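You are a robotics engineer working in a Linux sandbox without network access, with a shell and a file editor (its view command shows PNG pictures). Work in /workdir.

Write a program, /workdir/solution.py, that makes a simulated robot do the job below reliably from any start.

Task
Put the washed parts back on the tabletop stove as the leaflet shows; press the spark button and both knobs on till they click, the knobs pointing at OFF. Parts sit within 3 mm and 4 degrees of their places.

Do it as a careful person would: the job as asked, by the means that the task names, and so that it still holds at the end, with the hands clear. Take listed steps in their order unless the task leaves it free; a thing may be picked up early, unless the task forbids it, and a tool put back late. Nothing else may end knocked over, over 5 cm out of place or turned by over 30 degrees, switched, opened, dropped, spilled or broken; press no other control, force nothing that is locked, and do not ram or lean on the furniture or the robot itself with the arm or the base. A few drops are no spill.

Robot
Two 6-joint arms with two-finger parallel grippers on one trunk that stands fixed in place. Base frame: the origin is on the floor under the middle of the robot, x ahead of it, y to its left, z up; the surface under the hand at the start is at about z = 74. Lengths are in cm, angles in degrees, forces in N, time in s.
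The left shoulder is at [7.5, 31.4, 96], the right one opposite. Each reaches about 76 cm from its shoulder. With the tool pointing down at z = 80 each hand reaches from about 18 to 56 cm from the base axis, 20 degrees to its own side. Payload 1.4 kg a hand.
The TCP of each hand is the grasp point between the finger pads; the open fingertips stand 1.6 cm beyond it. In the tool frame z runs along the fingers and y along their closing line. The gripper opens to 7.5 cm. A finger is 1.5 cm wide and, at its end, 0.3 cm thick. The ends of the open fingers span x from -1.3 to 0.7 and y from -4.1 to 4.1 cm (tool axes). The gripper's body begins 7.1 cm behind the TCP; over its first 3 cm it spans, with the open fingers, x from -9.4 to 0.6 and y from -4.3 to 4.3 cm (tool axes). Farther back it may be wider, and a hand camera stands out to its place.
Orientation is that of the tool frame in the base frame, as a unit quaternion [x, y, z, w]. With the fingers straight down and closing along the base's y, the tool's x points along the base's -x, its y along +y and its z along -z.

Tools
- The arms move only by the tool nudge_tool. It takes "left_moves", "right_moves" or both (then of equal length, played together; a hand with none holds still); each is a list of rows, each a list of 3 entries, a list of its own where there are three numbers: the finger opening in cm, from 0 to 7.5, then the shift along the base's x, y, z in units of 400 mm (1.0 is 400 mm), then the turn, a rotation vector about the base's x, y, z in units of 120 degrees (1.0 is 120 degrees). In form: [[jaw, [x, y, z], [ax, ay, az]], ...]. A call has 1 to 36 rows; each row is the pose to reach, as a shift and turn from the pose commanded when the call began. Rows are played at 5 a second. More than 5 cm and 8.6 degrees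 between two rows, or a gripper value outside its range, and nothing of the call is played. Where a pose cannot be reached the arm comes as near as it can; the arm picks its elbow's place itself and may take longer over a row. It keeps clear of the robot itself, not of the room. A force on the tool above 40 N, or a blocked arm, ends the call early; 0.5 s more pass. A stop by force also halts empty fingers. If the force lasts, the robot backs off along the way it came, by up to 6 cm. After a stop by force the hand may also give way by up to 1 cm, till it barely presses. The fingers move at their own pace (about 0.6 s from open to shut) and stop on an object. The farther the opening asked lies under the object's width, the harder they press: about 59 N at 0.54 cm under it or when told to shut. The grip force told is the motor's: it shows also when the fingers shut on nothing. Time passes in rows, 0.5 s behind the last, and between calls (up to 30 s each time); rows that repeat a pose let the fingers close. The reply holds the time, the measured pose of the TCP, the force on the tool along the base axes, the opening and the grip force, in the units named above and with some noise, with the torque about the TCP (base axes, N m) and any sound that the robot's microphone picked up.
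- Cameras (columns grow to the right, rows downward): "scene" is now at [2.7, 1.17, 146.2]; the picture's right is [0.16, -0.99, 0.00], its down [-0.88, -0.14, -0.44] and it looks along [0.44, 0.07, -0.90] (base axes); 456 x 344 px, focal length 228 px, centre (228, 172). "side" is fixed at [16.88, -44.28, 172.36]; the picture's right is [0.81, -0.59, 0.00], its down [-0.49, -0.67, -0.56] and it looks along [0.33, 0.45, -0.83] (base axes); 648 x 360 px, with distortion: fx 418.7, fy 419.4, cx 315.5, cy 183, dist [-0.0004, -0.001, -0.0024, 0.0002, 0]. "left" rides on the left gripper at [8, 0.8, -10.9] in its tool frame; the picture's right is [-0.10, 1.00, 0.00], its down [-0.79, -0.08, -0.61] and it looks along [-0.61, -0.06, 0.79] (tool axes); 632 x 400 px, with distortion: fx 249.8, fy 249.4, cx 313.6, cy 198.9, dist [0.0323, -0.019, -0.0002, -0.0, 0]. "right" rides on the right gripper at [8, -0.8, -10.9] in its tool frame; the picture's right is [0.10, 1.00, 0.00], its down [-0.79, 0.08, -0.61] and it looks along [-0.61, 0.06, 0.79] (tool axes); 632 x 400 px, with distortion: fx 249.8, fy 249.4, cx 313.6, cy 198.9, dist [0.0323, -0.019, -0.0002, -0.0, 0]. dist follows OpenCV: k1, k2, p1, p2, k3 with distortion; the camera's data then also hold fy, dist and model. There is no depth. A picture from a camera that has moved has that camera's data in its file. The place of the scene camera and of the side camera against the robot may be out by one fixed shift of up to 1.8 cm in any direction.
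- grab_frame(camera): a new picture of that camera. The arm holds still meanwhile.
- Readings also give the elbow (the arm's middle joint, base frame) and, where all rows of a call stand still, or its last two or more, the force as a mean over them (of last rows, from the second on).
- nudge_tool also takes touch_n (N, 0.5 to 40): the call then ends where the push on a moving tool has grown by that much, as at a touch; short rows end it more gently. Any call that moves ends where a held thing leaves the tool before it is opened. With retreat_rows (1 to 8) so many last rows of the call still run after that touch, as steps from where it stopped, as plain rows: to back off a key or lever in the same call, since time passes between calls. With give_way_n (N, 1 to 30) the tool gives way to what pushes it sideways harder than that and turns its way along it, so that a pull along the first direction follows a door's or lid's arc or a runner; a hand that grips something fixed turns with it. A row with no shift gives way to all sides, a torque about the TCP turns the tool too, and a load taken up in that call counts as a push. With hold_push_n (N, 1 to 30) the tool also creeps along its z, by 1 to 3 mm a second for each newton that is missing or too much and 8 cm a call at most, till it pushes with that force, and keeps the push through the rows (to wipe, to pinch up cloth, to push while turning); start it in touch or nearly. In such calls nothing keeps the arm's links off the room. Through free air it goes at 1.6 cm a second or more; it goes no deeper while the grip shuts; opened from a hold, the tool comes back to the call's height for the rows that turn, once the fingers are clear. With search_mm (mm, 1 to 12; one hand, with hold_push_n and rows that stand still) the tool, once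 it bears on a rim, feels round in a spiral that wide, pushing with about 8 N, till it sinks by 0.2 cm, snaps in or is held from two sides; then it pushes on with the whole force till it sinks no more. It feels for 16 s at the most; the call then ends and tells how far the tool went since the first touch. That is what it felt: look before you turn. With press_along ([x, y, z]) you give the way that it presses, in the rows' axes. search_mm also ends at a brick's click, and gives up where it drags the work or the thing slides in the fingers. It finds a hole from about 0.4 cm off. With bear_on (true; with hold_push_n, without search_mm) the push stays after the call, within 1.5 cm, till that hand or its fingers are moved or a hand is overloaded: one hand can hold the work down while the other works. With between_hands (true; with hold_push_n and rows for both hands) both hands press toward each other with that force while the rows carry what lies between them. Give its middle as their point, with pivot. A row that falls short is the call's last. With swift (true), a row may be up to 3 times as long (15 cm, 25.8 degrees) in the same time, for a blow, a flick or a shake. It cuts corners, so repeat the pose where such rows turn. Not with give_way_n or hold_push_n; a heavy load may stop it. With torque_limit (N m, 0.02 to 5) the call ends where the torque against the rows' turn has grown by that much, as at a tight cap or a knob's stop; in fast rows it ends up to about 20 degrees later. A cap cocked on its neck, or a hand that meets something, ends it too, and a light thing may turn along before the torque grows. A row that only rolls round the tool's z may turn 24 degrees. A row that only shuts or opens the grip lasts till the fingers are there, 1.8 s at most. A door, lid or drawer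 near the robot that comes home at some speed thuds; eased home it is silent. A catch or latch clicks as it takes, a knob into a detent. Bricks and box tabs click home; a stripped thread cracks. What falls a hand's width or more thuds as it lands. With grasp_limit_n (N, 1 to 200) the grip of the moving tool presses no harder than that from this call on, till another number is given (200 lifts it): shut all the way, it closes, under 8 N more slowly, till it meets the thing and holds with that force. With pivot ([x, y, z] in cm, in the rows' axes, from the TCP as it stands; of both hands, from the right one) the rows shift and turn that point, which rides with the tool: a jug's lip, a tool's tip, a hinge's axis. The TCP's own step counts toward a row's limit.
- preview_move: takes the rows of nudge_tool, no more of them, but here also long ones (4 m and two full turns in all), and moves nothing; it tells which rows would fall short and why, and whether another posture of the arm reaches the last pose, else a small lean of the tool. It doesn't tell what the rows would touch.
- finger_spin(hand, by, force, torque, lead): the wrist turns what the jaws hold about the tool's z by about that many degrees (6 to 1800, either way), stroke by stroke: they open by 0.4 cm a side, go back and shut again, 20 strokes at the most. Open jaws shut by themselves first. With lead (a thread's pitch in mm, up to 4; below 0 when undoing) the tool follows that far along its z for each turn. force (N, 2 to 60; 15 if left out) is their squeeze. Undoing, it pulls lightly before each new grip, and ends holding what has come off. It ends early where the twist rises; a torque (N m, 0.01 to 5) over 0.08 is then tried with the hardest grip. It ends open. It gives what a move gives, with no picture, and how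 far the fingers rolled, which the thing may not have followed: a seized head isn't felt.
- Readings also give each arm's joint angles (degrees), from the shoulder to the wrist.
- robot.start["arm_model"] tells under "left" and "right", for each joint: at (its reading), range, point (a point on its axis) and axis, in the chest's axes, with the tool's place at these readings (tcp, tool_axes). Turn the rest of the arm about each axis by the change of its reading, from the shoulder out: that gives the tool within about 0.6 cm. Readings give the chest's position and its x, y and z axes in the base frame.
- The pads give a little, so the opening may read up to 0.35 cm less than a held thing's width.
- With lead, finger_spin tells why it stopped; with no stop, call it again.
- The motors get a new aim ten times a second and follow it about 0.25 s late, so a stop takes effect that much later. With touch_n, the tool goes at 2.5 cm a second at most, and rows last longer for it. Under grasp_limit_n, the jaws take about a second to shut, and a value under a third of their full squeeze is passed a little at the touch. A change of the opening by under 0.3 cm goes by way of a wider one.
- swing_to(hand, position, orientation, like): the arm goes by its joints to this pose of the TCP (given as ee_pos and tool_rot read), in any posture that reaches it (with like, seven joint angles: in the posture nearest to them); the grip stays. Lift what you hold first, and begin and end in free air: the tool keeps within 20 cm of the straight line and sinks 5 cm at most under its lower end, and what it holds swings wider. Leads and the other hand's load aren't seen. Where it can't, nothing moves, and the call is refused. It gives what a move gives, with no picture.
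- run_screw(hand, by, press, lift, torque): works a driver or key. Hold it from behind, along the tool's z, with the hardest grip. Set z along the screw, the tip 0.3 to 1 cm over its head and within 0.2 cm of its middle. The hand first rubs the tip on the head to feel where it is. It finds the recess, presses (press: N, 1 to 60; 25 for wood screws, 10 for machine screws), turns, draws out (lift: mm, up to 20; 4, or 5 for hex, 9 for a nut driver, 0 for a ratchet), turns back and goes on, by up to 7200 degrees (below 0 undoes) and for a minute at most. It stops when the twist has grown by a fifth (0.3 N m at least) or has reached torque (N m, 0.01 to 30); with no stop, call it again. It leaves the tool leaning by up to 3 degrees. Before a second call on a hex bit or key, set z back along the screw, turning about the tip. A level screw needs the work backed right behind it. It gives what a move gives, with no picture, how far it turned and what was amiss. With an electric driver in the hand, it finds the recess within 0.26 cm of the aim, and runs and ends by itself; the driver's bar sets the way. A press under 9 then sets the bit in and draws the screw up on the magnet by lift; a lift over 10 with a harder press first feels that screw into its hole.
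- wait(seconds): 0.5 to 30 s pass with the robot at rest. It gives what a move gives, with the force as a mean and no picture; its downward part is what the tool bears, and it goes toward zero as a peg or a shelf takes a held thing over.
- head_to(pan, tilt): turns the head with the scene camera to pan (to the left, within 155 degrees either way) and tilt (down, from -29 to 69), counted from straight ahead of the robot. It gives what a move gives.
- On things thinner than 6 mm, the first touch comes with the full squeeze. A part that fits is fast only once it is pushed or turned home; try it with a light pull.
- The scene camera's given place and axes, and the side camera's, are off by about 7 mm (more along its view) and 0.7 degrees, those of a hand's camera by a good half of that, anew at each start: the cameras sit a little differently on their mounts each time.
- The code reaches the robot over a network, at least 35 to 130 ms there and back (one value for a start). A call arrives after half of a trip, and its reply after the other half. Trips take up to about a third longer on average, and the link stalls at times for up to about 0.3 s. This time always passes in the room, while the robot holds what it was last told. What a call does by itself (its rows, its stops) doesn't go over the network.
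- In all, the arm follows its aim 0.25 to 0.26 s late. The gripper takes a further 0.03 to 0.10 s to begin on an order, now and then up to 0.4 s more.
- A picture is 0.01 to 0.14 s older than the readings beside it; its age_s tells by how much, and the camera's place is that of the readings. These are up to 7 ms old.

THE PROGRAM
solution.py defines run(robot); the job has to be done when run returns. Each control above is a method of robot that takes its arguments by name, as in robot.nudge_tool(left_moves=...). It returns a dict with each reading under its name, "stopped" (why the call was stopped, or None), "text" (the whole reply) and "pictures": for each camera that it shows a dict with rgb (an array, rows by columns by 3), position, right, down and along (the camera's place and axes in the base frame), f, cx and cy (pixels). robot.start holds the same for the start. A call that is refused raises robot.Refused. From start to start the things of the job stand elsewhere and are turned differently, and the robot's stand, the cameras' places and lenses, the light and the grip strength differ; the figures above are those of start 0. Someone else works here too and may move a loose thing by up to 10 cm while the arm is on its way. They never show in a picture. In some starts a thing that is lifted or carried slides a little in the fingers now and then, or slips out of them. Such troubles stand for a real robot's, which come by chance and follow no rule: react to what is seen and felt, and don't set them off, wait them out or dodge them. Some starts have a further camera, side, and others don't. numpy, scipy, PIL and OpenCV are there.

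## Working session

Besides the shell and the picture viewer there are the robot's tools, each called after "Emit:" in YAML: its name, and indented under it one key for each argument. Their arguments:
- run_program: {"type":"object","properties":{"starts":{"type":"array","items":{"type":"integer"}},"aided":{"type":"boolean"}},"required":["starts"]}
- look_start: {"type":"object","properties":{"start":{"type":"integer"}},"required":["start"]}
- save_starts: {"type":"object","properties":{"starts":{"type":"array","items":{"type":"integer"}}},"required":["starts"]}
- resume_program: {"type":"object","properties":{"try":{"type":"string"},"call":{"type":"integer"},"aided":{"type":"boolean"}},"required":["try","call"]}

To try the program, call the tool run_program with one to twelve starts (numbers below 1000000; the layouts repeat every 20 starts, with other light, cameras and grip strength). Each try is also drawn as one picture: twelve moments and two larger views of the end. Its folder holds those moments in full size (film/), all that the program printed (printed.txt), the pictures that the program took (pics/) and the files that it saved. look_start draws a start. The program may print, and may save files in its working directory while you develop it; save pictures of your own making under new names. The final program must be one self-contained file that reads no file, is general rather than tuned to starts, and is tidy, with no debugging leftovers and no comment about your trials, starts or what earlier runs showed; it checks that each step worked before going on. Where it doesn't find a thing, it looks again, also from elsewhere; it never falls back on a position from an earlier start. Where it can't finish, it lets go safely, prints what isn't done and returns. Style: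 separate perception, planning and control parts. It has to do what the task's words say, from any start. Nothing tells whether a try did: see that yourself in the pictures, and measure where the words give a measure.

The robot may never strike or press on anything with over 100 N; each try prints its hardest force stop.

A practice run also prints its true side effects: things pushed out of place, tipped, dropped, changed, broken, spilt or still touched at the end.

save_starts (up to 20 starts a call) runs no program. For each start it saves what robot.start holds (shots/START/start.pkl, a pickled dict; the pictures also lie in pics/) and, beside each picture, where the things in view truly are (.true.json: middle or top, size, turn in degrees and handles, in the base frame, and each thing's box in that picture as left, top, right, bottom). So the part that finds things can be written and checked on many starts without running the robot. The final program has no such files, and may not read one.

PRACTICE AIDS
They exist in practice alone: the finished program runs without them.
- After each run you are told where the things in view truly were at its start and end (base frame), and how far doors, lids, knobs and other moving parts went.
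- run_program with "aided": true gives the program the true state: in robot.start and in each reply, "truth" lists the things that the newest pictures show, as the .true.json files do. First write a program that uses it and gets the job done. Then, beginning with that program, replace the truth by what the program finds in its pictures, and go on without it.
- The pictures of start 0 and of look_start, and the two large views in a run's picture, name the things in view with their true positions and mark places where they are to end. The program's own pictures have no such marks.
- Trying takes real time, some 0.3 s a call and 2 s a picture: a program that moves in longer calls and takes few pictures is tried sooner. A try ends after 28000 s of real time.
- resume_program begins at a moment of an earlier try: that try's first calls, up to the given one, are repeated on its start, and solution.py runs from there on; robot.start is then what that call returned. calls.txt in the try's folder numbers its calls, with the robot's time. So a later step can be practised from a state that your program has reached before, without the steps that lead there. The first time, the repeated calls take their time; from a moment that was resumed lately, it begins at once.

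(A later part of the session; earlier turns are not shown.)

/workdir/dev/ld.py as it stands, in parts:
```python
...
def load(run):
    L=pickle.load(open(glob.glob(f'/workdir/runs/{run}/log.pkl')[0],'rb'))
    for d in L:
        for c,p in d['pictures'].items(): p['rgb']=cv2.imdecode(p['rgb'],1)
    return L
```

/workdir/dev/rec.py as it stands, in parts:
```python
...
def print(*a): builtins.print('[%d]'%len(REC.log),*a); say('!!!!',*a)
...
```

Emit:
run_program:
  starts: [50,90,130,170,190,210,96,86,83,97,92,84]
  aided: true

```text
start 50: the program ran to its end; ended at 875 s after 490 calls; force stops 0; side effects: none; picture: runs/026_start50/film.png
truly, at the start (base frame, cm): tabletop stove middle [50.7, 8.0, 78.3], turned -90.0 degrees; drip pan middle [61.9, 48.2, 75.3], turned -89.0 degrees; pan support middle [42.6, 48.0, 77.3], turned -89.0 degrees; large burner head middle [66.0, 33.5, 75.7], turned -89.0 degrees; large flame ring middle [52.2, -17.0, 75.2], turned -122.0 degrees; large burner cap middle [48.0, 33.3, 75.3], turned -89.0 degrees; drip pan middle [73.1, -30.2, 75.1], turned -151.0 degrees; pan support middle [41.4, -33.9, 77.3], turned -87.0 degrees; small burner head middle [68.5, -3.5, 75.1], turned -5.0 degrees; small flame ring middle [57.0, 33.4, 75.2], turned -89.0 degrees; small burner cap middle [43.3, -16.4, 75.3], turned -46.0 degrees; stove knob middle [39.0, 33.3, 76.0], turned -89.0 degrees; stove knob middle [33.7, -22.9, 76.0], turned -74.0 degrees; spark button middle [50.8, -25.8, 75.6], turned -87.0 degrees; teal draining board middle [52.4, 42.4, 74.3], turned -89.0 degrees; green draining board middle [50.9, -27.6, 74.3], turned -87.0 degrees
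truly, at the end (base frame, cm): tabletop stove middle [50.6, 8.0, 78.3], turned -90.0 degrees; drip pan middle [54.0, 17.6, 81.3], turned -86.0 degrees; pan support middle [54.1, 17.4, 83.6], turned 180.0 degrees; large burner head middle [54.1, 17.5, 82.5], turned -90.0 degrees; large flame ring middle [54.1, 17.4, 83.6], turned -114.0 degrees; large burner cap middle [54.0, 17.4, 84.4], turned -150.0 degrees; drip pan middle [54.0, -1.4, 81.3], turned -157.0 degrees; pan support middle [53.9, -1.5, 83.6], turned 90.0 degrees; small burner head middle [54.0, -1.4, 82.5], turned 11.0 degrees; small flame ring middle [53.9, -1.4, 83.6], turned -120.0 degrees; small burner cap middle [54.0, -1.4, 84.4], turned -47.0 degrees; stove knob middle [41.2, 17.5, 82.0], turned -89.0 degrees; stove knob middle [41.2, -1.5, 82.0], turned -91.0 degrees; spark button middle [41.2, 8.0, 81.6], turned -38.0 degrees; teal draining board middle [52.4, 42.4, 74.3], turned -89.0 degrees; green draining board middle [50.9, -27.6, 74.3], turned -87.0 degrees
[491] All parts are in their places.

start 90: the program ran to its end; ended at 773 s after 447 calls; force stops 0; side effects: none; picture: runs/026_start90/film.png
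truly, at the start (base frame, cm): tabletop stove middle [50.7, 8.0, 78.3], turned -90.0 degrees; drip pan middle [61.9, 48.2, 75.3], turned -89.0 degrees; pan support middle [42.6, 48.0, 77.3], turned -89.0 degrees; large burner head middle [66.0, 33.5, 75.7], turned -89.0 degrees; large flame ring middle [52.2, -17.0, 75.2], turned -122.0 degrees; large burner cap middle [48.0, 33.3, 75.3], turned -89.0 degrees; drip pan middle [73.1, -30.2, 75.1], turned -151.0 degrees; pan support middle [41.4, -33.9, 77.3], turned -87.0 degrees; small burner head middle [68.5, -3.5, 75.1], turned -5.0 degrees; small flame ring middle [57.0, 33.4, 75.2], turned -89.0 degrees; small burner cap middle [43.3, -16.4, 75.3], turned -46.0 degrees; stove knob middle [39.0, 33.3, 76.0], turned -89.0 degrees; stove knob middle [33.7, -22.9, 76.0], turned -74.0 degrees; spark button middle [50.8, -25.8, 75.6], turned -87.0 degrees; teal draining board middle [52.4, 42.4, 74.3], turned -89.0 degrees; green draining board middle [50.9, -27.6, 74.3], turned -87.0 degrees
truly, at the end (base frame, cm): tabletop stove middle [50.6, 8.0, 78.3], turned -90.0 degrees; drip pan middle [53.9, 17.6, 81.3], turned -84.0 degrees; pan support middle [54.0, 17.6, 83.6], turned 180.0 degrees; large burner head middle [54.0, 17.6, 82.5], turned -89.0 degrees; large flame ring middle [54.0, 17.5, 83.6], turned -114.0 degrees; large burner cap middle [54.0, 17.5, 84.4], turned -139.0 degrees; drip pan middle [53.9, -1.6, 81.3], turned -170.0 degrees; pan support middle [53.9, -1.6, 83.6], turned 0.0 degrees; small burner head middle [54.0, -1.5, 82.5], turned 42.0 degrees; small flame ring middle [53.9, -1.5, 83.6], turned -118.0 degrees; small burner cap middle [54.0, -1.5, 84.4], turned -45.0 degrees;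 stove knob middle [41.2, 17.5, 82.0], turned -89.0 degrees; stove knob middle [41.2, -1.5, 82.0], turned -92.0 degrees; spark button middle [41.2, 8.0, 81.6], turned -36.0 degrees; teal draining board middle [52.4, 42.4, 74.3], turned -89.0 degrees; green draining board middle [50.9, -27.6, 74.3], turned -87.0 degrees
[448] All parts are in their places.

start 130: the program ran to its end; ended at 785 s after 451 calls; force stops 0; side effects: none; picture: runs/026_start130/film.png
truly, at the start (base frame, cm): tabletop stove middle [50.6, 8.0, 78.3], turned -90.0 degrees; drip pan middle [61.8, 48.2, 75.3], turned -89.0 degrees; pan support middle [42.5, 48.0, 77.3], turned -89.0 degrees; large burner head middle [66.0, 33.5, 75.7], turned -89.0 degrees; large flame ring middle [52.2, -16.9, 75.2], turned -122.0 degrees; large burner cap middle [48.0, 33.4, 75.3], turned -89.0 degrees; drip pan middle [73.1, -30.2, 75.1], turned -151.0 degrees; pan support middle [41.5, -33.9, 77.3], turned -87.0 degrees; small burner head middle [68.5, -3.5, 75.1], turned -5.0 degrees; small flame ring middle [57.0, 33.4, 75.2], turned -89.0 degrees; small burner cap middle [43.3, -16.4, 75.3], turned -46.0 degrees; stove knob middle [39.0, 33.3, 76.0], turned -89.0 degrees; stove knob middle [33.7, -22.9, 76.0], turned -74.0 degrees; spark button middle [50.8, -25.8, 75.6], turned -87.0 degrees; teal draining board middle [52.4, 42.4, 74.3], turned -89.0 degrees; green draining board middle [50.9, -27.6, 74.3], turned -87.0 degrees
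truly, at the end (base frame, cm): tabletop stove middle [50.6, 8.0, 78.3], turned -90.0 degrees; drip pan middle [54.1, 17.6, 81.3], turned -86.0 degrees; pan support middle [54.0, 17.5, 83.6], turned 180.0 degrees; large burner head middle [54.0, 17.5, 82.5], turned -89.0 degrees; large flame ring middle [54.0, 17.5, 83.6], turned -113.0 degrees; large burner cap middle [54.0, 17.5, 84.4], turned -150.0 degrees; drip pan middle [54.0, -1.5, 81.3], turned -162.0 degrees; pan support middle [54.0, -1.5, 83.6], turned 0.0 degrees; small burner head middle [54.0, -1.5, 82.5], turned 25.0 degrees; small flame ring middle [54.0, -1.4, 83.6], turned -110.0 degrees; small burner cap middle [53.9, -1.4, 84.4], turned -36.0 degrees; stove knob middle [41.2, 17.5, 82.0], turned -89.0 degrees; stove knob middle [41.2, -1.5, 82.0], turned -91.0 degrees; spark button middle [41.2, 8.0, 81.6], turned -36.0 degrees; teal draining board middle [52.4, 42.4, 74.3], turned -89.0 degrees; green draining board middle [50.9, -27.6, 74.3], turned -87.0 degrees
[452] All parts are in their places.

start 170: the program ran to its end; ended at 927 s after 509 calls; force stops 0; side effects: none; picture: runs/026_start170/film.png
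truly, at the start (base frame, cm): tabletop stove middle [50.7, 8.0, 78.3], turned -90.0 degrees; drip pan middle [61.9, 48.2, 75.3], turned -89.0 degrees; pan support middle [42.6, 48.0, 77.3], turned -89.0 degrees; large burner head middle [66.0, 33.5, 75.7], turned -89.0 degrees; large flame ring middle [52.2, -17.0, 75.2], turned -122.0 degrees; large burner cap middle [48.0, 33.3, 75.3], turned -89.0 degrees; drip pan middle [73.1, -30.2, 75.1], turned -151.0 degrees; pan support middle [41.4, -33.9, 77.3], turned -87.0 degrees; small burner head middle [68.5, -3.5, 75.1], turned -5.0 degrees; small flame ring middle [57.0, 33.4, 75.2], turned -89.0 degrees; small burner cap middle [43.3, -16.4, 75.3], turned -46.0 degrees; stove knob middle [39.0, 33.3, 76.0], turned -89.0 degrees; stove knob middle [33.7, -22.9, 76.0], turned -74.0 degrees; spark button middle [50.8, -25.8, 75.6], turned -87.0 degrees; green draining board middle [50.9, -27.6, 74.3], turned -87.0 degrees; teal draining board middle [52.4, 42.4, 74.3], turned -89.0 degrees
truly, at the end (base frame, cm): tabletop stove middle [50.7, 8.0, 78.3], turned -90.0 degrees; drip pan middle [54.0, 17.6, 81.3], turned -136.0 degrees; pan support middle [54.1, 17.4, 83.6], turned 180.0 degrees; large burner head middle [54.0, 17.5, 82.5], turned -89.0 degrees; large flame ring middle [54.0, 17.6, 83.6], turned -29.0 degrees; large burner cap middle [54.0, 17.6, 84.4], turned -139.0 degrees; drip pan middle [54.1, -1.5, 81.3], turned -137.0 degrees; pan support middle [53.9, -1.6, 83.6], turned -90.0 degrees; small burner head middle [54.0, -1.4, 82.5], turned 47.0 degrees; small flame ring middle [54.0, -1.4, 83.6], turned -108.0 degrees; small burner cap middle [54.0, -1.5, 84.4], turned -47.0 degrees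; stove knob middle [41.2, 17.5, 82.0], turned -89.0 degrees; stove knob middle [41.2, -1.5, 82.0], turned -91.0 degrees; spark button middle [41.2, 8.0, 81.6], turned -36.0 degrees; teal draining board middle [52.4, 42.4, 74.3], turned -89.0 degrees; green draining board middle [50.9, -27.8, 74.3], turned -87.0 degrees
[53] the drip pan has slipped from the fingers; trying again
[268] the large flame ring is not where it was; trying again
[510] All parts are in their places.

start 190: the program ran to its end; ended at 1164 s after 591 calls; force stops 0; side effects: none; picture: runs/026_start190/film.png
truly, at the start (base frame, cm): tabletop stove middle [50.7, 8.0, 78.3], turned -90.0 degrees; drip pan middle [61.9, 48.2, 75.3], turned -89.0 degrees; pan support middle [42.6, 48.0, 77.3], turned -89.0 degrees; large burner head middle [66.0, 33.5, 75.7], turned -89.0 degrees; large flame ring middle [52.2, -17.0, 75.2], turned -122.0 degrees; large burner cap middle [48.0, 33.3, 75.3], turned -89.0 degrees; drip pan middle [73.1, -30.2, 75.1], turned -151.0 degrees; pan support middle [41.4, -33.9, 77.3], turned -87.0 degrees; small burner head middle [68.5, -3.5, 75.1], turned -5.0 degrees; small flame ring middle [57.0, 33.4, 75.2], turned -89.0 degrees; small burner cap middle [43.3, -16.4, 75.3], turned -46.0 degrees; stove knob middle [39.0, 33.3, 76.0], turned -89.0 degrees; stove knob middle [33.7, -22.9, 76.0], turned -74.0 degrees; spark button middle [50.8, -25.8, 75.6], turned -87.0 degrees; green draining board middle [50.9, -27.6, 74.3], turned -87.0 degrees; teal draining board middle [52.4, 42.4, 74.3], turned -89.0 degrees
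truly, at the end (base frame, cm): tabletop stove middle [50.6, 7.9, 78.3], turned -90.0 degrees; drip pan middle [53.9, 17.5, 81.3], turned -84.0 degrees; pan support middle [53.9, 17.4, 83.6], turned 180.0 degrees; large burner head middle [54.0, 17.4, 82.5], turned -89.0 degrees; large flame ring middle [54.0, 17.3, 83.6], turned -113.0 degrees; large burner cap middle [54.0, 17.3, 84.4], turned -179.0 degrees; drip pan middle [53.7, -1.6, 81.3], turned 171.0 degrees; pan support middle [53.9, -1.7, 83.6], turned 90.0 degrees; small burner head middle [53.9, -1.6, 82.5], turned 46.0 degrees; small flame ring middle [53.8, -1.6, 83.6], turned -119.0 degrees; small burner cap middle [53.8, -1.6, 84.4], turned -37.0 degrees; stove knob middle [41.2, 17.5, 82.0], turned -89.0 degrees; stove knob middle [41.1, -1.5, 82.0], turned -92.0 degrees; spark button middle [41.1, 8.0, 81.6], turned -38.0 degrees; teal draining board middle [52.4, 42.4, 74.3], turned -89.0 degrees; green draining board middle [50.8, -28.1, 74.3], turned -88.0 degrees
[489] the right pan support does not sit right; trying again
[592] All parts are in their places.

start 210: the program ran to its end; ended at 742 s after 432 calls; force stops 0; side effects: none; picture: runs/026_start210/film.png
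truly, at the start (base frame, cm): tabletop stove middle [50.6, 8.0, 78.3], turned -90.0 degrees; drip pan middle [61.8, 48.2, 75.3], turned -89.0 degrees; pan support middle [42.5, 48.0, 77.3], turned -89.0 degrees; large burner head middle [66.0, 33.5, 75.7], turned -89.0 degrees; large flame ring middle [52.2, -16.9, 75.2], turned -122.0 degrees; large burner cap middle [48.0, 33.4, 75.3], turned -89.0 degrees; drip pan middle [73.1, -30.2, 75.1], turned -151.0 degrees; pan support middle [41.5, -33.9, 77.3], turned -87.0 degrees; small burner head middle [68.5, -3.5, 75.1], turned -5.0 degrees; small flame ring middle [57.0, 33.4, 75.2], turned -89.0 degrees; small burner cap middle [43.3, -16.4, 75.3], turned -46.0 degrees; stove knob middle [39.0, 33.3, 76.0], turned -89.0 degrees; stove knob middle [33.7, -22.9, 76.0], turned -74.0 degrees; spark button middle [50.8, -25.8, 75.6], turned -87.0 degrees; teal draining board middle [52.4, 42.4, 74.3], turned -89.0 degrees; green draining board middle [50.9, -27.6, 74.3], turned -87.0 degrees
truly, at the end (base frame, cm): tabletop stove middle [50.6, 8.0, 78.3], turned -90.0 degrees; drip pan middle [54.1, 17.6, 81.3], turned -82.0 degrees; pan support middle [54.1, 17.5, 83.6], turned 180.0 degrees; large burner head middle [54.0, 17.5, 82.5], turned -89.0 degrees; large flame ring middle [54.0, 17.5, 83.6], turned -113.0 degrees; large burner cap middle [53.9, 17.5, 84.4], turned -150.0 degrees; drip pan middle [54.0, -1.6, 81.3], turned -104.0 degrees; pan support middle [54.0, -1.5, 83.6], turned 0.0 degrees; small burner head middle [54.0, -1.5, 82.5], turned 82.0 degrees; small flame ring middle [54.0, -1.5, 83.6], turned -120.0 degrees; small burner cap middle [54.0, -1.5, 84.4], turned -36.0 degrees;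 stove knob middle [41.2, 17.5, 82.0], turned -89.0 degrees; stove knob middle [41.2, -1.5, 82.0], turned -91.0 degrees; spark button middle [41.2, 8.0, 81.6], turned -37.0 degrees; teal draining board middle [52.4, 42.4, 74.3], turned -89.0 degrees; green draining board middle [50.9, -27.6, 74.3], turned -87.0 degrees
[74] the drip pan has slipped from the fingers; trying again
[433] All parts are in their places.

start 96: the program ran to its end; ended at 645 s after 382 calls; force stops 0; side effects: none; picture: runs/026_start96/film.png
truly, at the start (base frame, cm): tabletop stove middle [50.6, 8.0, 78.3], turned -90.0 degrees; drip pan middle [60.6, 48.9, 75.3], turned -90.0 degrees; pan support middle [41.3, 48.9, 77.3], turned -90.0 degrees; large burner head middle [64.6, 34.2, 75.7], turned -90.0 degrees; large flame ring middle [73.9, -16.8, 74.6], turned 160.0 degrees; large burner cap middle [46.6, 34.2, 75.3], turned -90.0 degrees; drip pan middle [58.6, -39.6, 75.3], turned 11.0 degrees; pan support middle [40.6, -37.3, 77.3], turned -178.0 degrees; small burner head middle [64.6, -18.2, 75.7], turned -90.0 degrees; small flame ring middle [55.6, 34.2, 75.2], turned -90.0 degrees; small burner cap middle [57.8, -18.6, 75.3], turned 132.0 degrees; stove knob middle [37.6, 34.2, 76.0], turned -90.0 degrees; stove knob middle [33.4, -9.9, 75.4], turned -15.0 degrees; spark button middle [51.3, -20.1, 75.6], turned 1.0 degrees; teal draining board middle [51.1, 43.2, 74.3], turned -90.0 degrees; green draining board middle [51.1, -27.2, 74.3], turned -90.0 degrees
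truly, at the end (base frame, cm): tabletop stove middle [50.6, 8.0, 78.3], turned -90.0 degrees; drip pan middle [54.1, 17.6, 81.3], turned -169.0 degrees; pan support middle [54.1, 17.5, 83.6], turned -180.0 degrees; large burner head middle [54.0, 17.5, 82.5], turned -120.0 degrees; large flame ring middle [54.0, 17.5, 83.6], turned -153.0 degrees; large burner cap middle [54.0, 17.5, 84.4], turned -110.0 degrees; drip pan middle [54.1, -1.4, 81.3], turned 8.0 degrees; pan support middle [54.0, -1.5, 83.6], turned -90.0 degrees; small burner head middle [53.9, -1.4, 82.5], turned -70.0 degrees; small flame ring middle [53.9, -1.4, 83.6], turned -130.0 degrees; small burner cap middle [54.0, -1.5, 84.4], turned 118.0 degrees; stove knob middle [41.2, 17.5, 82.0], turned -89.0 degrees; stove knob middle [41.2, -1.5, 82.0], turned -91.0 degrees; spark button middle [41.2, 8.0, 81.6], turned 41.0 degrees; teal draining board middle [51.1, 43.2, 74.3], turned -90.0 degrees; green draining board middle [51.1, -27.2, 74.3], turned -90.0 degrees
[91] the large burner head has slipped from the fingers; trying again
[223] the small burner cap has slipped from the fingers; trying again
[383] All parts are in their places.

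start 86: the program ran to its end; ended at 642 s after 393 calls; force stops 0; side effects: none; picture: runs/026_start86/film.png
truly, at the start (base frame, cm): tabletop stove middle [45.6, 13.0, 78.3], turned -90.0 degrees; drip pan middle [55.5, 53.5, 75.3], turned -92.0 degrees; pan support middle [36.2, 54.0, 77.3], turned -92.0 degrees; large burner head middle [59.1, 38.6, 75.7], turned -92.0 degrees; large flame ring middle [46.8, -11.5, 75.2], turned -48.0 degrees; large burner cap middle [41.1, 39.2, 75.3], turned -92.0 degrees; drip pan middle [57.5, -35.3, 75.3], turned 93.0 degrees; pan support middle [34.7, -28.2, 77.3], turned 10.0 degrees; small burner head middle [59.6, -13.2, 75.7], turned -90.0 degrees; small flame ring middle [50.1, 38.9, 75.2], turned -92.0 degrees; small burner cap middle [70.6, -12.5, 74.7], turned -168.0 degrees; stove knob middle [33.7, 43.5, 76.0], turned -162.0 degrees; stove knob middle [35.7, -13.8, 76.0], turned -109.0 degrees; spark button middle [45.5, -23.7, 75.6], turned 91.0 degrees; teal draining board middle [45.9, 48.0, 74.3], turned -92.0 degrees; green draining board middle [46.1, -22.2, 74.3], turned -90.0 degrees
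truly, at the end (base frame, cm): tabletop stove middle [45.6, 13.0, 78.3], turned -90.0 degrees; drip pan middle [49.0, 22.5, 81.3], turned -168.0 degrees; pan support middle [49.0, 22.5, 83.6], turned -180.0 degrees; large burner head middle [49.0, 22.5, 82.5], turned -111.0 degrees; large flame ring middle [49.0, 22.5, 83.6], turned -47.0 degrees; large burner cap middle [49.0, 22.6, 84.4], turned -121.0 degrees; drip pan middle [49.0, 3.4, 81.3], turned 90.0 degrees; pan support middle [48.8, 3.6, 83.6], turned 0.0 degrees; small burner head middle [49.0, 3.5, 82.5], turned -69.0 degrees; small flame ring middle [49.0, 3.6, 83.6], turned -132.0 degrees; small burner cap middle [49.0, 3.5, 84.4], turned -129.0 degrees; stove knob middle [36.2, 22.5, 82.0], turned -89.0 degrees; stove knob middle [36.2, 3.5, 82.0], turned -92.0 degrees; spark button middle [36.2, 13.0, 81.6], turned 81.0 degrees; teal draining board middle [45.9, 48.0, 74.3], turned -92.0 degrees; green draining board middle [46.1, -22.2, 74.3], turned -90.0 degrees
[359] the spark button is not where it was; trying again
[394] All parts are in their places.

start 83: the program ran to its end; ended at 668 s after 396 calls; force stops 0; side effects: none; picture: runs/026_start83/film.png
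truly, at the start (base frame, cm): tabletop stove middle [45.7, 18.0, 78.3], turned -90.0 degrees; drip pan middle [55.6, 58.9, 75.3], turned -90.0 degrees; pan support middle [36.3, 58.9, 77.3], turned -90.0 degrees; large burner head middle [59.6, 44.2, 75.7], turned -90.0 degrees; large flame ring middle [50.0, -7.3, 75.2], turned 63.0 degrees; large burner cap middle [41.6, 44.2, 75.3], turned -90.0 degrees; drip pan middle [54.6, -29.4, 75.3], turned 91.0 degrees; pan support middle [36.7, -23.4, 77.3], turned -92.0 degrees; small burner head middle [71.3, -13.2, 75.1], turned -39.0 degrees; small flame ring middle [50.6, 44.2, 75.2], turned -90.0 degrees; small burner cap middle [59.6, -8.0, 75.3], turned -103.0 degrees; stove knob middle [31.5, 45.6, 76.0], turned 147.0 degrees; stove knob middle [29.7, -7.1, 76.0], turned -82.0 degrees; spark button middle [41.8, -11.9, 75.6], turned -178.0 degrees; teal draining board middle [46.1, 53.2, 74.3], turned -90.0 degrees; green draining board middle [46.7, -18.0, 74.3], turned -92.0 degrees
truly, at the end (base frame, cm): tabletop stove middle [45.7, 18.0, 78.3], turned -90.0 degrees; drip pan middle [49.0, 27.5, 81.3], turned 156.0 degrees; pan support middle [49.0, 27.5, 83.6], turned 180.0 degrees; large burner head middle [49.0, 27.5, 82.5], turned -111.0 degrees; large flame ring middle [49.0, 27.5, 83.6], turned 72.0 degrees; large burner cap middle [49.0, 27.5, 84.4], turned -111.0 degrees; drip pan middle [49.0, 8.5, 81.3], turned 55.0 degrees; pan support middle [49.0, 8.3, 83.6], turned -90.0 degrees; small burner head middle [48.9, 8.5, 82.5], turned 20.0 degrees; small flame ring middle [48.9, 8.5, 83.6], turned -130.0 degrees; small burner cap middle [49.0, 8.5, 84.4], turned -83.0 degrees; stove knob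 middle [36.2, 27.5, 82.0], turned -89.0 degrees; stove knob middle [36.2, 8.5, 82.0], turned -89.0 degrees; spark button middle [36.2, 18.0, 81.6], turned -148.0 degrees; teal draining board middle [46.1, 53.2, 74.3], turned -90.0 degrees; green draining board middle [46.7, -18.0, 74.3], turned -92.0 degrees
[277] the pan support is not where it was; trying again
[397] All parts are in their places.

start 97: the program ran to its end; ended at 729 s after 419 calls; force stops 0; side effects: none; picture: runs/026_start97/film.png
truly, at the start (base frame, cm): tabletop stove middle [45.6, 13.0, 78.3], turned -90.0 degrees; drip pan middle [55.6, 53.9, 75.3], turned -90.0 degrees; pan support middle [36.3, 53.9, 77.3], turned -90.0 degrees; large burner head middle [59.6, 39.2, 75.7], turned -90.0 degrees; large flame ring middle [49.5, -14.4, 75.2], turned -90.0 degrees; large burner cap middle [41.6, 39.2, 75.3], turned -90.0 degrees; drip pan middle [63.2, -32.4, 75.3], turned 54.0 degrees; pan support middle [34.6, -33.3, 77.3], turned 82.0 degrees; small burner head middle [70.5, -14.6, 75.1], turned -109.0 degrees; small flame ring middle [50.6, 39.2, 75.2], turned -90.0 degrees; small burner cap middle [29.6, -19.3, 75.3], turned 97.0 degrees; stove knob middle [33.9, 42.9, 76.0], turned -129.0 degrees; stove knob middle [32.1, -11.6, 76.0], turned 143.0 degrees; spark button middle [52.3, -19.7, 75.6], turned 95.0 degrees; green draining board middle [45.1, -23.5, 74.3], turned -90.0 degrees; teal draining board middle [46.1, 48.2, 74.3], turned -90.0 degrees
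truly, at the end (base frame, cm): tabletop stove middle [45.6, 13.0, 78.3], turned -90.0 degrees; drip pan middle [49.0, 22.6, 81.3], turned -168.0 degrees; pan support middle [49.0, 22.5, 83.6], turned -180.0 degrees; large burner head middle [48.9, 22.6, 82.5], turned -110.0 degrees; large flame ring middle [49.0, 22.5, 83.6], turned 15.0 degrees; large burner cap middle [49.0, 22.5, 84.4], turned -120.0 degrees; drip pan middle [49.0, 3.6, 81.3], turned 74.0 degrees; pan support middle [48.9, 3.5, 83.6], turned -180.0 degrees; small burner head middle [49.0, 3.6, 82.5], turned -69.0 degrees; small flame ring middle [49.0, 3.6, 83.6], turned -177.0 degrees; small burner cap middle [49.0, 3.6, 84.4], turned 127.0 degrees; stove knob middle [36.2, 22.5, 82.0], turned -89.0 degrees; stove knob middle [36.2, 3.5, 82.0], turned -88.0 degrees; spark button middle [36.2, 13.0, 81.6], turned 134.0 degrees; teal draining board middle [46.1, 48.2, 74.3], turned -90.0 degrees; green draining board middle [45.1, -23.5, 74.3], turned -90.0 degrees
[211] the small flame ring has slipped from the fingers; trying again
[420] All parts are in their places.

start 92: the program ran to its end; ended at 655 s after 401 calls; force stops 0; side effects: none; picture: runs/026_start92/film.png
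truly, at the start (base frame, cm): tabletop stove middle [50.6, 18.0, 78.3], turned -90.0 degrees; drip pan middle [60.6, 58.9, 75.3], turned -90.0 degrees; pan support middle [41.3, 58.9, 77.3], turned -90.0 degrees; large burner head middle [64.6, 44.2, 75.7], turned -90.0 degrees; large flame ring middle [54.3, -6.5, 75.2], turned 69.0 degrees; large burner cap middle [46.6, 44.2, 75.3], turned -90.0 degrees; drip pan middle [65.2, -30.5, 75.3], turned -16.0 degrees; pan support middle [39.9, -31.8, 77.2], turned 80.0 degrees; small burner head middle [67.2, -17.2, 75.7], turned 27.0 degrees; small flame ring middle [55.6, 44.2, 75.2], turned -90.0 degrees; small burner cap middle [44.0, -11.0, 75.3], turned 136.0 degrees; stove knob middle [37.6, 44.2, 76.0], turned -90.0 degrees; stove knob middle [35.9, -5.9, 76.0], turned 25.0 degrees; spark button middle [43.9, -17.7, 75.6], turned -58.0 degrees; green draining board middle [51.1, -17.2, 74.3], turned -90.0 degrees
truly, at the end (base frame, cm): tabletop stove middle [50.6, 18.0, 78.3], turned -90.0 degrees; drip pan middle [54.0, 27.5, 81.3], turned -89.0 degrees; pan support middle [54.1, 27.5, 83.6], turned 180.0 degrees; large burner head middle [53.9, 27.5, 82.5], turned -90.0 degrees; large flame ring middle [53.9, 27.5, 83.6], turned 79.0 degrees; large burner cap middle [53.9, 27.5, 84.4], turned -111.0 degrees; drip pan middle [53.9, 8.5, 81.3], turned 37.0 degrees; pan support middle [54.0, 8.5, 83.6], turned 180.0 degrees; small burner head middle [54.0, 8.6, 82.5], turned 56.0 degrees; small flame ring middle [54.0, 8.7, 83.6], turned -130.0 degrees; small burner cap middle [54.0, 8.6, 84.4], turned 165.0 degrees; stove knob middle [41.2, 27.5, 82.0], turned -89.0 degrees; stove knob middle [41.2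, 8.5, 82.0], turned -92.0 degrees; spark button middle [41.2, 18.0, 81.6], turned -9.0 degrees; teal draining board middle [51.1, 53.2, 74.3], turned -90.0 degrees
[236] the pan support has slipped from the fingers; trying again
[402] All parts are in their places.

start 84: the program ran to its end; ended at 563 s after 342 calls; force stops 0; side effects: none; picture: runs/026_start84/film.png
truly, at the start (base frame, cm): tabletop stove middle [42.9, 2.3, 78.3], turned -88.0 degrees; drip pan middle [55.9, 43.8, 75.3], turned -88.0 degrees; pan support middle [36.6, 43.0, 77.3], turned -88.0 degrees; large burner head middle [60.5, 29.3, 75.7], turned -88.0 degrees; large flame ring middle [50.6, -23.2, 75.2], turned -90.0 degrees; large burner cap middle [42.5, 28.5, 75.3], turned -88.0 degrees; drip pan middle [57.0, -45.1, 75.3], turned 44.0 degrees; pan support middle [38.0, -39.1, 77.3], turned 88.0 degrees; small burner head middle [59.0, -29.8, 75.7], turned 5.0 degrees; small flame ring middle [51.5, 28.9, 75.2], turned -88.0 degrees; small burner cap middle [38.7, -24.9, 75.3], turned -169.0 degrees; stove knob middle [33.9, 30.4, 76.0], turned 140.0 degrees; stove knob middle [30.4, -24.9, 76.0], turned -126.0 degrees; spark button middle [49.0, -29.0, 75.6], turned -89.0 degrees; green draining board middle [46.1, -32.2, 74.3], turned -90.0 degrees; teal draining board middle [46.7, 37.7, 74.3], turned -88.0 degrees
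truly, at the end (base frame, cm): tabletop stove middle [42.9, 2.3, 78.3], turned -88.0 degrees; drip pan middle [45.9, 11.9, 81.3], turned -106.0 degrees; pan support middle [46.0, 11.9, 83.6], turned -178.0 degrees; large burner head middle [45.9, 11.9, 82.5], turned -115.0 degrees; large flame ring middle [46.0, 11.9, 83.6], turned -28.0 degrees; large burner cap middle [45.9, 12.0, 84.4], turned -115.0 degrees; drip pan middle [46.4, -7.1, 81.3], turned 125.0 degrees; pan support middle [46.5, -7.0, 83.6], turned -178.0 degrees; small burner head middle [46.5, -7.1, 82.5], turned 27.0 degrees; small flame ring middle [46.6, -7.0, 83.6], turned -125.0 degrees; small burner cap middle [46.6, -7.1, 84.4], turned 163.0 degrees; stove knob middle [33.1, 11.5, 82.0], turned -88.0 degrees; stove knob middle [33.7, -7.5, 82.0], turned -89.0 degrees; spark button middle [33.4, 2.0, 81.6], turned -47.0 degrees; teal draining board middle [46.7, 37.7, 74.3], turned -88.0 degrees; green draining board middle [46.1, -32.2, 74.3], turned -90.0 degrees
[343] All parts are in their places.
```

```bash
cd /workdir && ls runs | tail -12 && cat dev/rec.py && cat dev/seg.sh && tail -25 runs/026_start190/dev.txt
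```

```text
026_start130
026_start170
026_start190
026_start210
026_start50
026_start83
026_start84
026_start86
026_start90
026_start92
026_start96
026_start97


import pickle,time,traceback,builtins
OUT=open('dev.txt','w',buffering=1)
def say(*a): builtins.print(*a,file=OUT)
def print(*a): builtins.print('[%d]'%len(REC.log),*a); say('!!!!',*a)
class Rec:
    def __init__(s,r):
        s.r=r; s.start=r.start; s.Refused=r.Refused; s.log=[]; s.seen=None; s.add('start',{},r.start)
    def add(s,name,kw,rep):
        d=dict(rep); d['tag']=name; d['kw']=kw
        d['pictures']={c:{k:(cv2.imencode('.png',v)[1] if k=='rgb' else v) for k,v in p.items()} for c,p in (rep.get('pictures') or {}).items()}
        s.log.append(d); s.last=rep; s.t=rep.get('t',getattr(s,'t',0))
        if name=='grab_frame': s.seen=rep.get('truth')
        if name=='nudge_tool':
            h='left' if 'left_moves' in kw else 'right'; g={k:v for k,v in kw.items() if 'moves' not in k}
            if g or rep['stopped'] or rep.get('heard'): say('   call',len(s.log)-1,h,g,'F',rep[h+'_wrist_force'],'w',rep[h+'_grip_width'],'stopped:',str(rep['stopped'])[:75],'heard',rep.get('heard'))
    def __getattr__(s,name):
        def f(**kw):
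            t=time.time(); rep=getattr(s.r,name)(**kw); s.add(name,kw,rep); s.log[-1]['wall']=(t,time.time(),time.process_time()); return rep
        return f
    def save(s): pickle.dump(s.log,open('log.pkl','wb'))
def fmt(d): return '[%4.1f %4.1f %4.1f |%5.2f %5.2f %5.2f]'%(*np.degrees(d[:3]),*d[3:])
def spy(cls,name,show):
    f=getattr(cls,name) if cls else globals()[name]
    def g(*a,**k):
        st=show(*a,**k); next(st); r=f(*a,**k)
        try: st.send(r)
        except StopIteration: pass
        return r
    if cls: setattr(cls,name,g)
    else: globals()[name]=g
_search=search_pose; FITS=[]
def search_pose(*a,**k):
    FITS.append(_search(*a,**k)); del FITS[:-3]; return FITS[-1]
def tru(part):
    c=[t for t in (REC.seen or []) if t['name']==part.kind.name]
    if not c: return ''
    t=min(c,key=lambda t:np.linalg.norm(np.array(t['centre'])-part.pose[:3,3])); return 'TRUE %s y%s t%s z%s'%(t['centre'][:2],t['yaw'],t['tilt'],t['foot_top_z'][0])
def _loc(hand,view,scene,*a,**k):
    t=hand.tool; r=yield; f=FITS[-1]
    REC.log[-1]['note']=dict(hand=hand.name,camera=view.camera,mount=hand.mount,width=hand.width,stove=scene.stove,boards=scene.boards,leaflets=scene.leaflets,fits=[],things=[(p.kind.name,p.pose,bool(p.place)) for p in scene.parts],tool=hand.tool,hold=hand.hold if hand.part else None)
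    say('   pic %d t%.0f %s loc %.2f/%d'%(len(REC.log)-1,REC.t,hand.name[0],f.support,f.seen),fmt(displacement(hand.tool,t)),'' if r else 'DISAGREE' if f.seen>300 else 'no stove')
def _trk(scene,part,view,*a,**k):
    t=part.pose; c=part.covariance; FITS.clear(); r=yield; f,g=FITS[0],FITS[-1]
    REC.log[-1].get('note',{}).get('fits',[]).append((part.kind.name,t,c,a,part.pose,f.support,g.support,g.pose))
    say('     trk %s %.2f,%.2f/%d'%(part.kind.name[-9:],f.support,g.support,f.seen),fmt(displacement(part.pose,t)),'at %.2f %.2f %.2f l%.1f y%.1f'%(*part.pose[:3,3],lean_of(part.pose),yaw_of(part.pose)),tru(part),'' if r else 'NOT THERE')
def _cal(hand,picture):
    t=hand.mount; r=yield
    say('   calib',hand.name,'sup %.2f'%FITS[-1].support,fmt(displacement(hand.mount,t)))
def _adm(scene,p):
    yield
    if p in scene.parts: say('     admit %s m%.2f at %.1f %.1f %.1f l%.0f'%(p.kind.name,p.merit,*p.pose[:3,3],lean_of(p.pose)),tru(p))
def _plan(scene,hands,part,place):
    m=yield
    say('==',place.name,m.hand.name,'cost %.1f lean %.0f'%(m.cost,180-lean_of(m.pick)),'twist %.0f'%yaw_of(m.turn),'from',part.pose[:3,3].round(1),'direct' if m.place else m.goal[:3,3].round(1))
def _drag(scene,hands,part):
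    m=yield
    T=m.goal@m.grip; say('== RAKE',m.hand.name,m.stroke.round(1),'cost %.1f tilt %.0f lean %.0f pick %.0f slack %.2f'%(m.cost,lean_of(m.goal),180-lean_of(T),180-lean_of(m.pick),Posture(m.hand.name,m.hand.error.reading_for(T)).slack))
def _swung(hand,view,scene):
    r=yield
    say('     SWUNG?',r,[round(f.support,2) for f in FITS])
def _trav(d,hand,end):
    yield
    if stride(hand.tool,end)>0.9: say('   travel miss',fmt(displacement(hand.tool,end)),'slack %.2f'%Posture(hand.name,hand.error.reading).slack)
def _mis(part,goal):
    r=yield
    say('     misfit %.2f %.2f %.1f'%r)
def _lose(s,part,pts,r):
    say('   LOSE',part.kind.name,part.pose[:3,3].round(1),r); yield
def _jaw(s,hand,o):
    yield
    say('   jaws',o,'->',hand.width)
spy(None,'plan_rake',_drag); spy(Hand,'find_swung',_swung); spy(Driver,'travel',_trav); spy(Hand,'locate',_loc); spy(Scene,'track',_trk); spy(Hand,'calibrate',_cal); spy(Scene,'admit',_adm); spy(None,'plan_move',_plan); spy(None,'misfit',_mis); spy(Lookout,'lose',_lose); spy(Driver,'set_jaws',_jaw)
_run=run
def run(robot):
    global REC
    REC=Rec(robot)
    try: _run(REC)
    except Exception: print(traceback.format_exc()[-500:])
    finally: REC.save()
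awk -v a=$2 -v b=$3 '{if(match($0,/(pic|call) [0-9]+/)){split(substr($0,RSTART,RLENGTH),x," ");k=x[2]+0} if(k>=a&&k<=b)print}' /workdir/runs/$1/dev.txt | sed 's/stopped: stopped in row \([0-9]*\).*the force on the tool changed by as much as.*heard/TOUCH \1/; s/stopped: None heard None//; s/, .press_along.: .0, 0, -1.//' | awk '/^   pic /{if(p)print p; p=$1" "$2" "$4" "$6; if($NF=="DISAGREE")p=p" DIS"; next} /^     trk/{sub(/^ +trk/,""); print p" |"$0; p=""; next} {if(p)print p; p=""; print}' | cut -c1-175
   pic 575 t1124 r loc 0.71/3354 [-0.1  0.0 -0.0 |-0.00 -0.01 -0.00] 
     trk rk button 0.94,0.94/72 [-0.1  0.1  0.0 |-0.00 -0.02  0.00] at 41.27 7.93 82.60 l0.2 y50.7 TRUE [40.9, 7.9] y-38.0 t0 z82.6 
   call 577 right {'touch_n': 8} F [-0.3, 0.8, -1.4] w 2.1 stopped: None heard snap
   pic 578 t1128 r loc 0.67/3084 [-0.0 -0.0 -0.1 | 0.04 -0.02 -0.03] 
     trk rk button 0.94,0.94/72 [-0.2  0.2  0.0 |-0.02  0.00 -0.00] at 41.48 8.01 80.61 l0.2 y50.6 TRUE [41.1, 8.0] y-38.0 t0 z80.6 
     misfit 0.08 -0.02 0.2
   jaws 4.0 -> 4.0
   pic 582 t1134 r loc 0.76/3676 [-0.0  0.1 -0.0 | 0.11 -0.06 -0.01] 
     trk rk button 0.97,0.97/119 [ 0.3  0.3  0.0 | 0.03  0.01  0.01] at 41.46 7.96 80.64 l0.4 y50.5 TRUE [41.1, 8.0] y-38.0 t0 z80.6 
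     misfit 0.03 0.01 0.4
   pic 587 t1149 l loc 0.86/5106 [-0.0  0.1  0.3 | 0.03  0.11 -0.12] 
     trk rk button 0.99,0.99/158 [-0.8 -0.4  0.0 |-0.00 -0.03 -0.04] at 41.46 7.93 80.60 l0.5 y50.5 TRUE [41.1, 8.0] y-38.0 t0 z80.6 
     misfit 0.04 -0.03 0.5
     trk tove knob 0.89,0.89/96 [ 0.2 -0.1  0.5 | 0.02  0.01  0.00] at 41.37 17.47 80.63 l0.5 y1.0 TRUE [41.2, 17.5] y-89.0 t0 z80.6 
     misfit 0.03 0.00 0.5
     trk n support 0.89,0.89/1110 [-0.2 -0.0  0.0 | 0.00 -0.02 -0.03] at 54.11 17.56 80.93 l0.1 y135.4 TRUE [53.9, 17.4] y180.0 t0 z80.9 
     misfit 0.05 0.03 0.1
   pic 589 t1156 l loc 0.87/4031 [ 0.3  0.2  0.2 | 0.18  0.15  0.03] 
     trk rk button 0.99,0.99/111 [ 0.2  0.2 -0.0 |-0.02  0.00 -0.02] at 41.44 7.93 80.57 l0.2 y50.5 TRUE [41.1, 8.0] y-38.0 t0 z80.6 
     misfit 0.03 -0.06 0.2
     trk n support 0.89,0.89/1380 [ 0.0  0.1 -0.1 |-0.01  0.01  0.04] at 54.38 -1.54 80.93 l0.2 y135.5 TRUE [53.9, -1.7] y90.0 t0 z80.9 
     misfit 0.12 0.03 0.2
     trk tove knob 0.92,0.92/244 [-0.5 -0.3 -0.9 |-0.01 -0.06  0.05] at 41.54 -1.60 80.63 l0.5 y0.5 TRUE [41.1, -1.5] y-92.0 t0 z80.6 
     misfit 0.05 -0.00 0.5
!!!! All parts are in their places.
```

View /workdir/runs/026_start190/film.png

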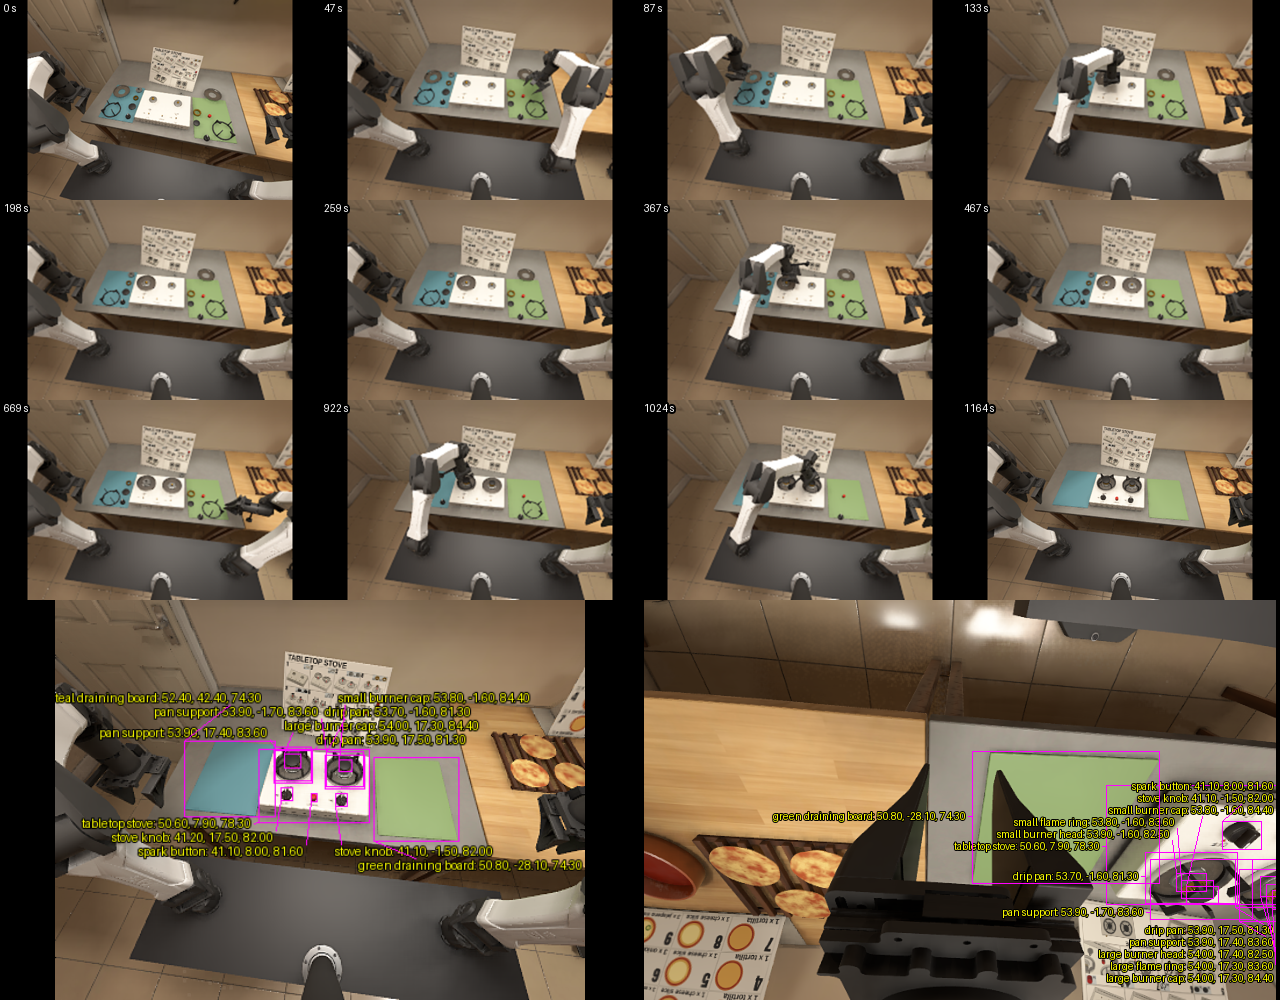

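```bash
cd /workdir && grep -n "^==\|!!!!\|LOSE\|travel miss" runs/026_start190/dev.txt | cut -c1-150; python - <<'E'
import pickle
L=pickle.load(open('runs/026_start190/log.pkl','rb'))
last={}
for k,d in enumerate(L):
    if d['tag'] in('grab_frame','start'):
        for t in d.get('truth') or []:
            if t['name'] in('tabletop stove','green draining board'):
                c=(tuple(t['centre']),t['yaw'])
                if last.get(t['name'])!=c: print(k,t['name'],c); last[t['name']]=c
E
```

```text
41:== left drip pan left cost 1.3 lean 5 twist -90 from [61.8 48.3 74.6] direct
44:   LOSE pan support [42.6 48.  74.7] 11
103:   LOSE drip pan [ 73.6 -30.   74.4] 4
119:== right drip pan right cost 6.1 lean 46 twist 30 from [ 73.5 -30.1  74.4] [ 61.2 -28.9  74.6]
136:== right drip pan right cost 1.3 lean 20 twist -20 from [ 60.8 -28.7  74.6] direct
159:== left large burner head left cost 3.5 lean 34 twist -10 from [66.1 33.7 74.4] direct
182:== right small burner head left cost inf lean 21 twist 0 from [69.  -3.4 73.8] direct
183:== RAKE right [ -0.  -16.5   0. ] cost 15.1 tilt 80 lean 59 pick 60 slack 2.40
206:   LOSE small burner head [69.  -3.4 73.8] 4
225:   LOSE small burner head [71.9 -9.3 74. ] 4
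228:== right small burner head left cost inf lean 20 twist 0 from [71.8 -9.4 74. ] direct
229:== RAKE right [-0.8 -9.5  0. ] cost 14.9 tilt 85 lean 61 pick 65 slack 2.86
250:   LOSE small burner head [71.8 -9.4 74. ] 4
253:   travel miss [-1.7  1.5 -2.1 |-0.11 -0.39  0.29] slack 30.47
262:   LOSE small burner head [ 72.1 -17.   74.1] 4
265:== right small burner head right cost 7.1 lean 47 twist 10 from [ 72.  -17.1  74. ] direct
288:== left large flame ring right cost 3.4 lean 15 twist 70 from [ 52.6 -17.   74.6] [42.8  3.2 80.6]
305:== left large flame ring left cost 0.7 lean 15 twist -90 from [42.6  3.2 80.7] direct
328:== right small flame ring left cost 3.0 lean 30 twist 0 from [57.  33.5 74.6] direct
351:== left large burner cap left cost 1.3 lean 15 twist 70 from [48.  33.4 74.6] direct
374:== right small burner cap right cost 2.7 lean 30 twist 20 from [ 44.  -16.7  74.6] direct
397:== left pan support left cost 0.4 lean 5 twist 180 from [41.7 43.4 74.7] direct
420:== right pan support right cost 1.5 lean 20 twist -90 from [ 41.1 -31.7  74.5] direct
463:!!!! the right pan support does not sit right; trying again
464:== right pan support left cost 1.8 lean 25 twist -90 from [54.1 -1.6 80.9] direct
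489:== left stove knob left cost 0.0 lean 0 twist 0 from [39.  33.2 74.6] direct
512:== right stove knob right cost 0.2 lean 5 twist 0 from [ 34.4 -23.   74.7] direct
536:== spark button right cost 1.2 lean 20 twist 0 from [ 51.6 -26.   74.6] direct
573:!!!! All parts are in their places.
0 tabletop stove ((50.7, 8.0, 78.3), -90.0)
0 green draining board ((50.9, -27.6, 74.3), -87.0)
240 tabletop stove ((50.6, 7.9, 78.3), -90.0)
290 green draining board ((50.8, -28.1, 74.3), -88.0)
```

```bash
cd /workdir && for r in 50 90 130 170 190 210; do echo start $r; grep "RAKE\|admit small burner head" runs/026_start$r/dev.txt | cut -c1-150; done
```

```text
start 50
     admit small burner head m1.29 at 68.9 -4.3 73.9 l0 TRUE [68.5, -3.5] y-5.0 t0 z74.0
     admit small burner head m1.38 at 68.9 -4.0 74.0 l0 TRUE [68.5, -3.5] y-5.0 t0 z74.0
== RAKE right [ -1.3 -14.4   0. ] cost 14.8 tilt 65 lean 54 pick 65 slack 2.95
     admit small burner head m1.48 at 70.9 -9.8 73.9 l0 TRUE [70.6, -9.0] y10.0 t0 z74.0
== RAKE right [-1.9 -7.2  0. ] cost 17.9 tilt 85 lean 61 pick 65 slack 4.85
     admit small burner head m1.38 at 71.3 -14.5 74.0 l0 TRUE [71.1, -13.6] y11.0 t0 z74.0
start 90
     admit small burner head m1.14 at 69.4 -2.5 73.9 l0 TRUE [68.5, -3.5] y-5.0 t0 z74.0
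     admit small burner head m1.19 at 69.3 -2.3 74.1 l0 TRUE [68.5, -3.5] y-5.0 t0 z74.0
== RAKE right [ -1.4 -15.4   0. ] cost 12.9 tilt 60 lean 62 pick 55 slack 2.36
     admit small burner head m1.27 at 72.3 -14.4 74.1 l0 TRUE [71.3, -15.5] y31.0 t0 z74.0
     admit small burner head m1.38 at 72.2 -14.4 74.0 l0 TRUE [71.3, -15.5] y31.0 t0 z74.0
start 130
     admit small burner head m1.52 at 69.0 -4.9 73.8 l1 TRUE [68.5, -3.5] y-5.0 t0 z74.0
== RAKE right [ -2.2 -12.3   0. ] cost 17.3 tilt 55 lean 62 pick 60 slack 3.41
     admit small burner head m1.37 at 70.4 -15.0 74.2 l1 TRUE [70.2, -13.5] y25.0 t0 z74.0
start 170
     admit small burner head m1.29 at 68.9 -3.3 73.9 l0 TRUE [68.5, -3.5] y-5.0 t0 z74.0
     admit small burner head m1.20 at 68.8 -3.1 74.1 l0 TRUE [68.5, -3.5] y-5.0 t0 z74.0
== RAKE right [ -1.4 -16.4   0. ] cost 14.1 tilt 65 lean 67 pick 65 slack 2.56
     admit small burner head m1.24 at 70.3 -17.5 74.2 l1 TRUE [70.1, -17.8] y27.0 t0 z74.0
     admit small burner head m1.18 at 70.3 -17.5 74.2 l1 TRUE [70.1, -17.8] y27.0 t0 z74.0
start 190
     admit small burner head m1.18 at 69.0 -3.3 74.0 l0 TRUE [68.5, -3.5] y-5.0 t0 z74.0
     admit small burner head m1.32 at 69.0 -3.4 73.8 l1 TRUE [68.5, -3.5] y-5.0 t0 z74.0
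== RAKE right [ -0.  -16.5   0. ] cost 15.1 tilt 80 lean 59 pick 60 slack 2.40
     admit small burner head m1.28 at 71.9 -9.3 74.0 l0 TRUE [71.1, -9.7] y14.0 t0 z74.0
     admit small burner head m1.07 at 71.8 -9.4 74.0 l0 TRUE [71.1, -9.7] y14.0 t0 z74.0
== RAKE right [-0.8 -9.5  0. ] cost 14.9 tilt 85 lean 61 pick 65 slack 2.86
     admit small burner head m1.21 at 72.1 -17.0 74.1 l0 TRUE [71.6, -17.3] y26.0 t0 z74.0
     admit small burner head m1.09 at 72.0 -17.1 74.0 l0 TRUE [71.6, -17.3] y26.0 t0 z74.0
start 210
     admit small burner head m1.25 at 68.6 -4.5 73.9 l0 TRUE [68.5, -3.5] y-5.0 t0 z74.0
     admit small burner head m1.43 at 68.6 -4.2 74.0 l0 TRUE [68.5, -3.5] y-5.0 t0 z74.0
== RAKE right [ -1.3 -14.4   0. ] cost 14.2 tilt 65 lean 64 pick 55 slack 2.37
     admit small burner head m1.43 at 71.3 -15.2 74.0 l0 TRUE [71.2, -14.2] y32.0 t0 z74.0
```

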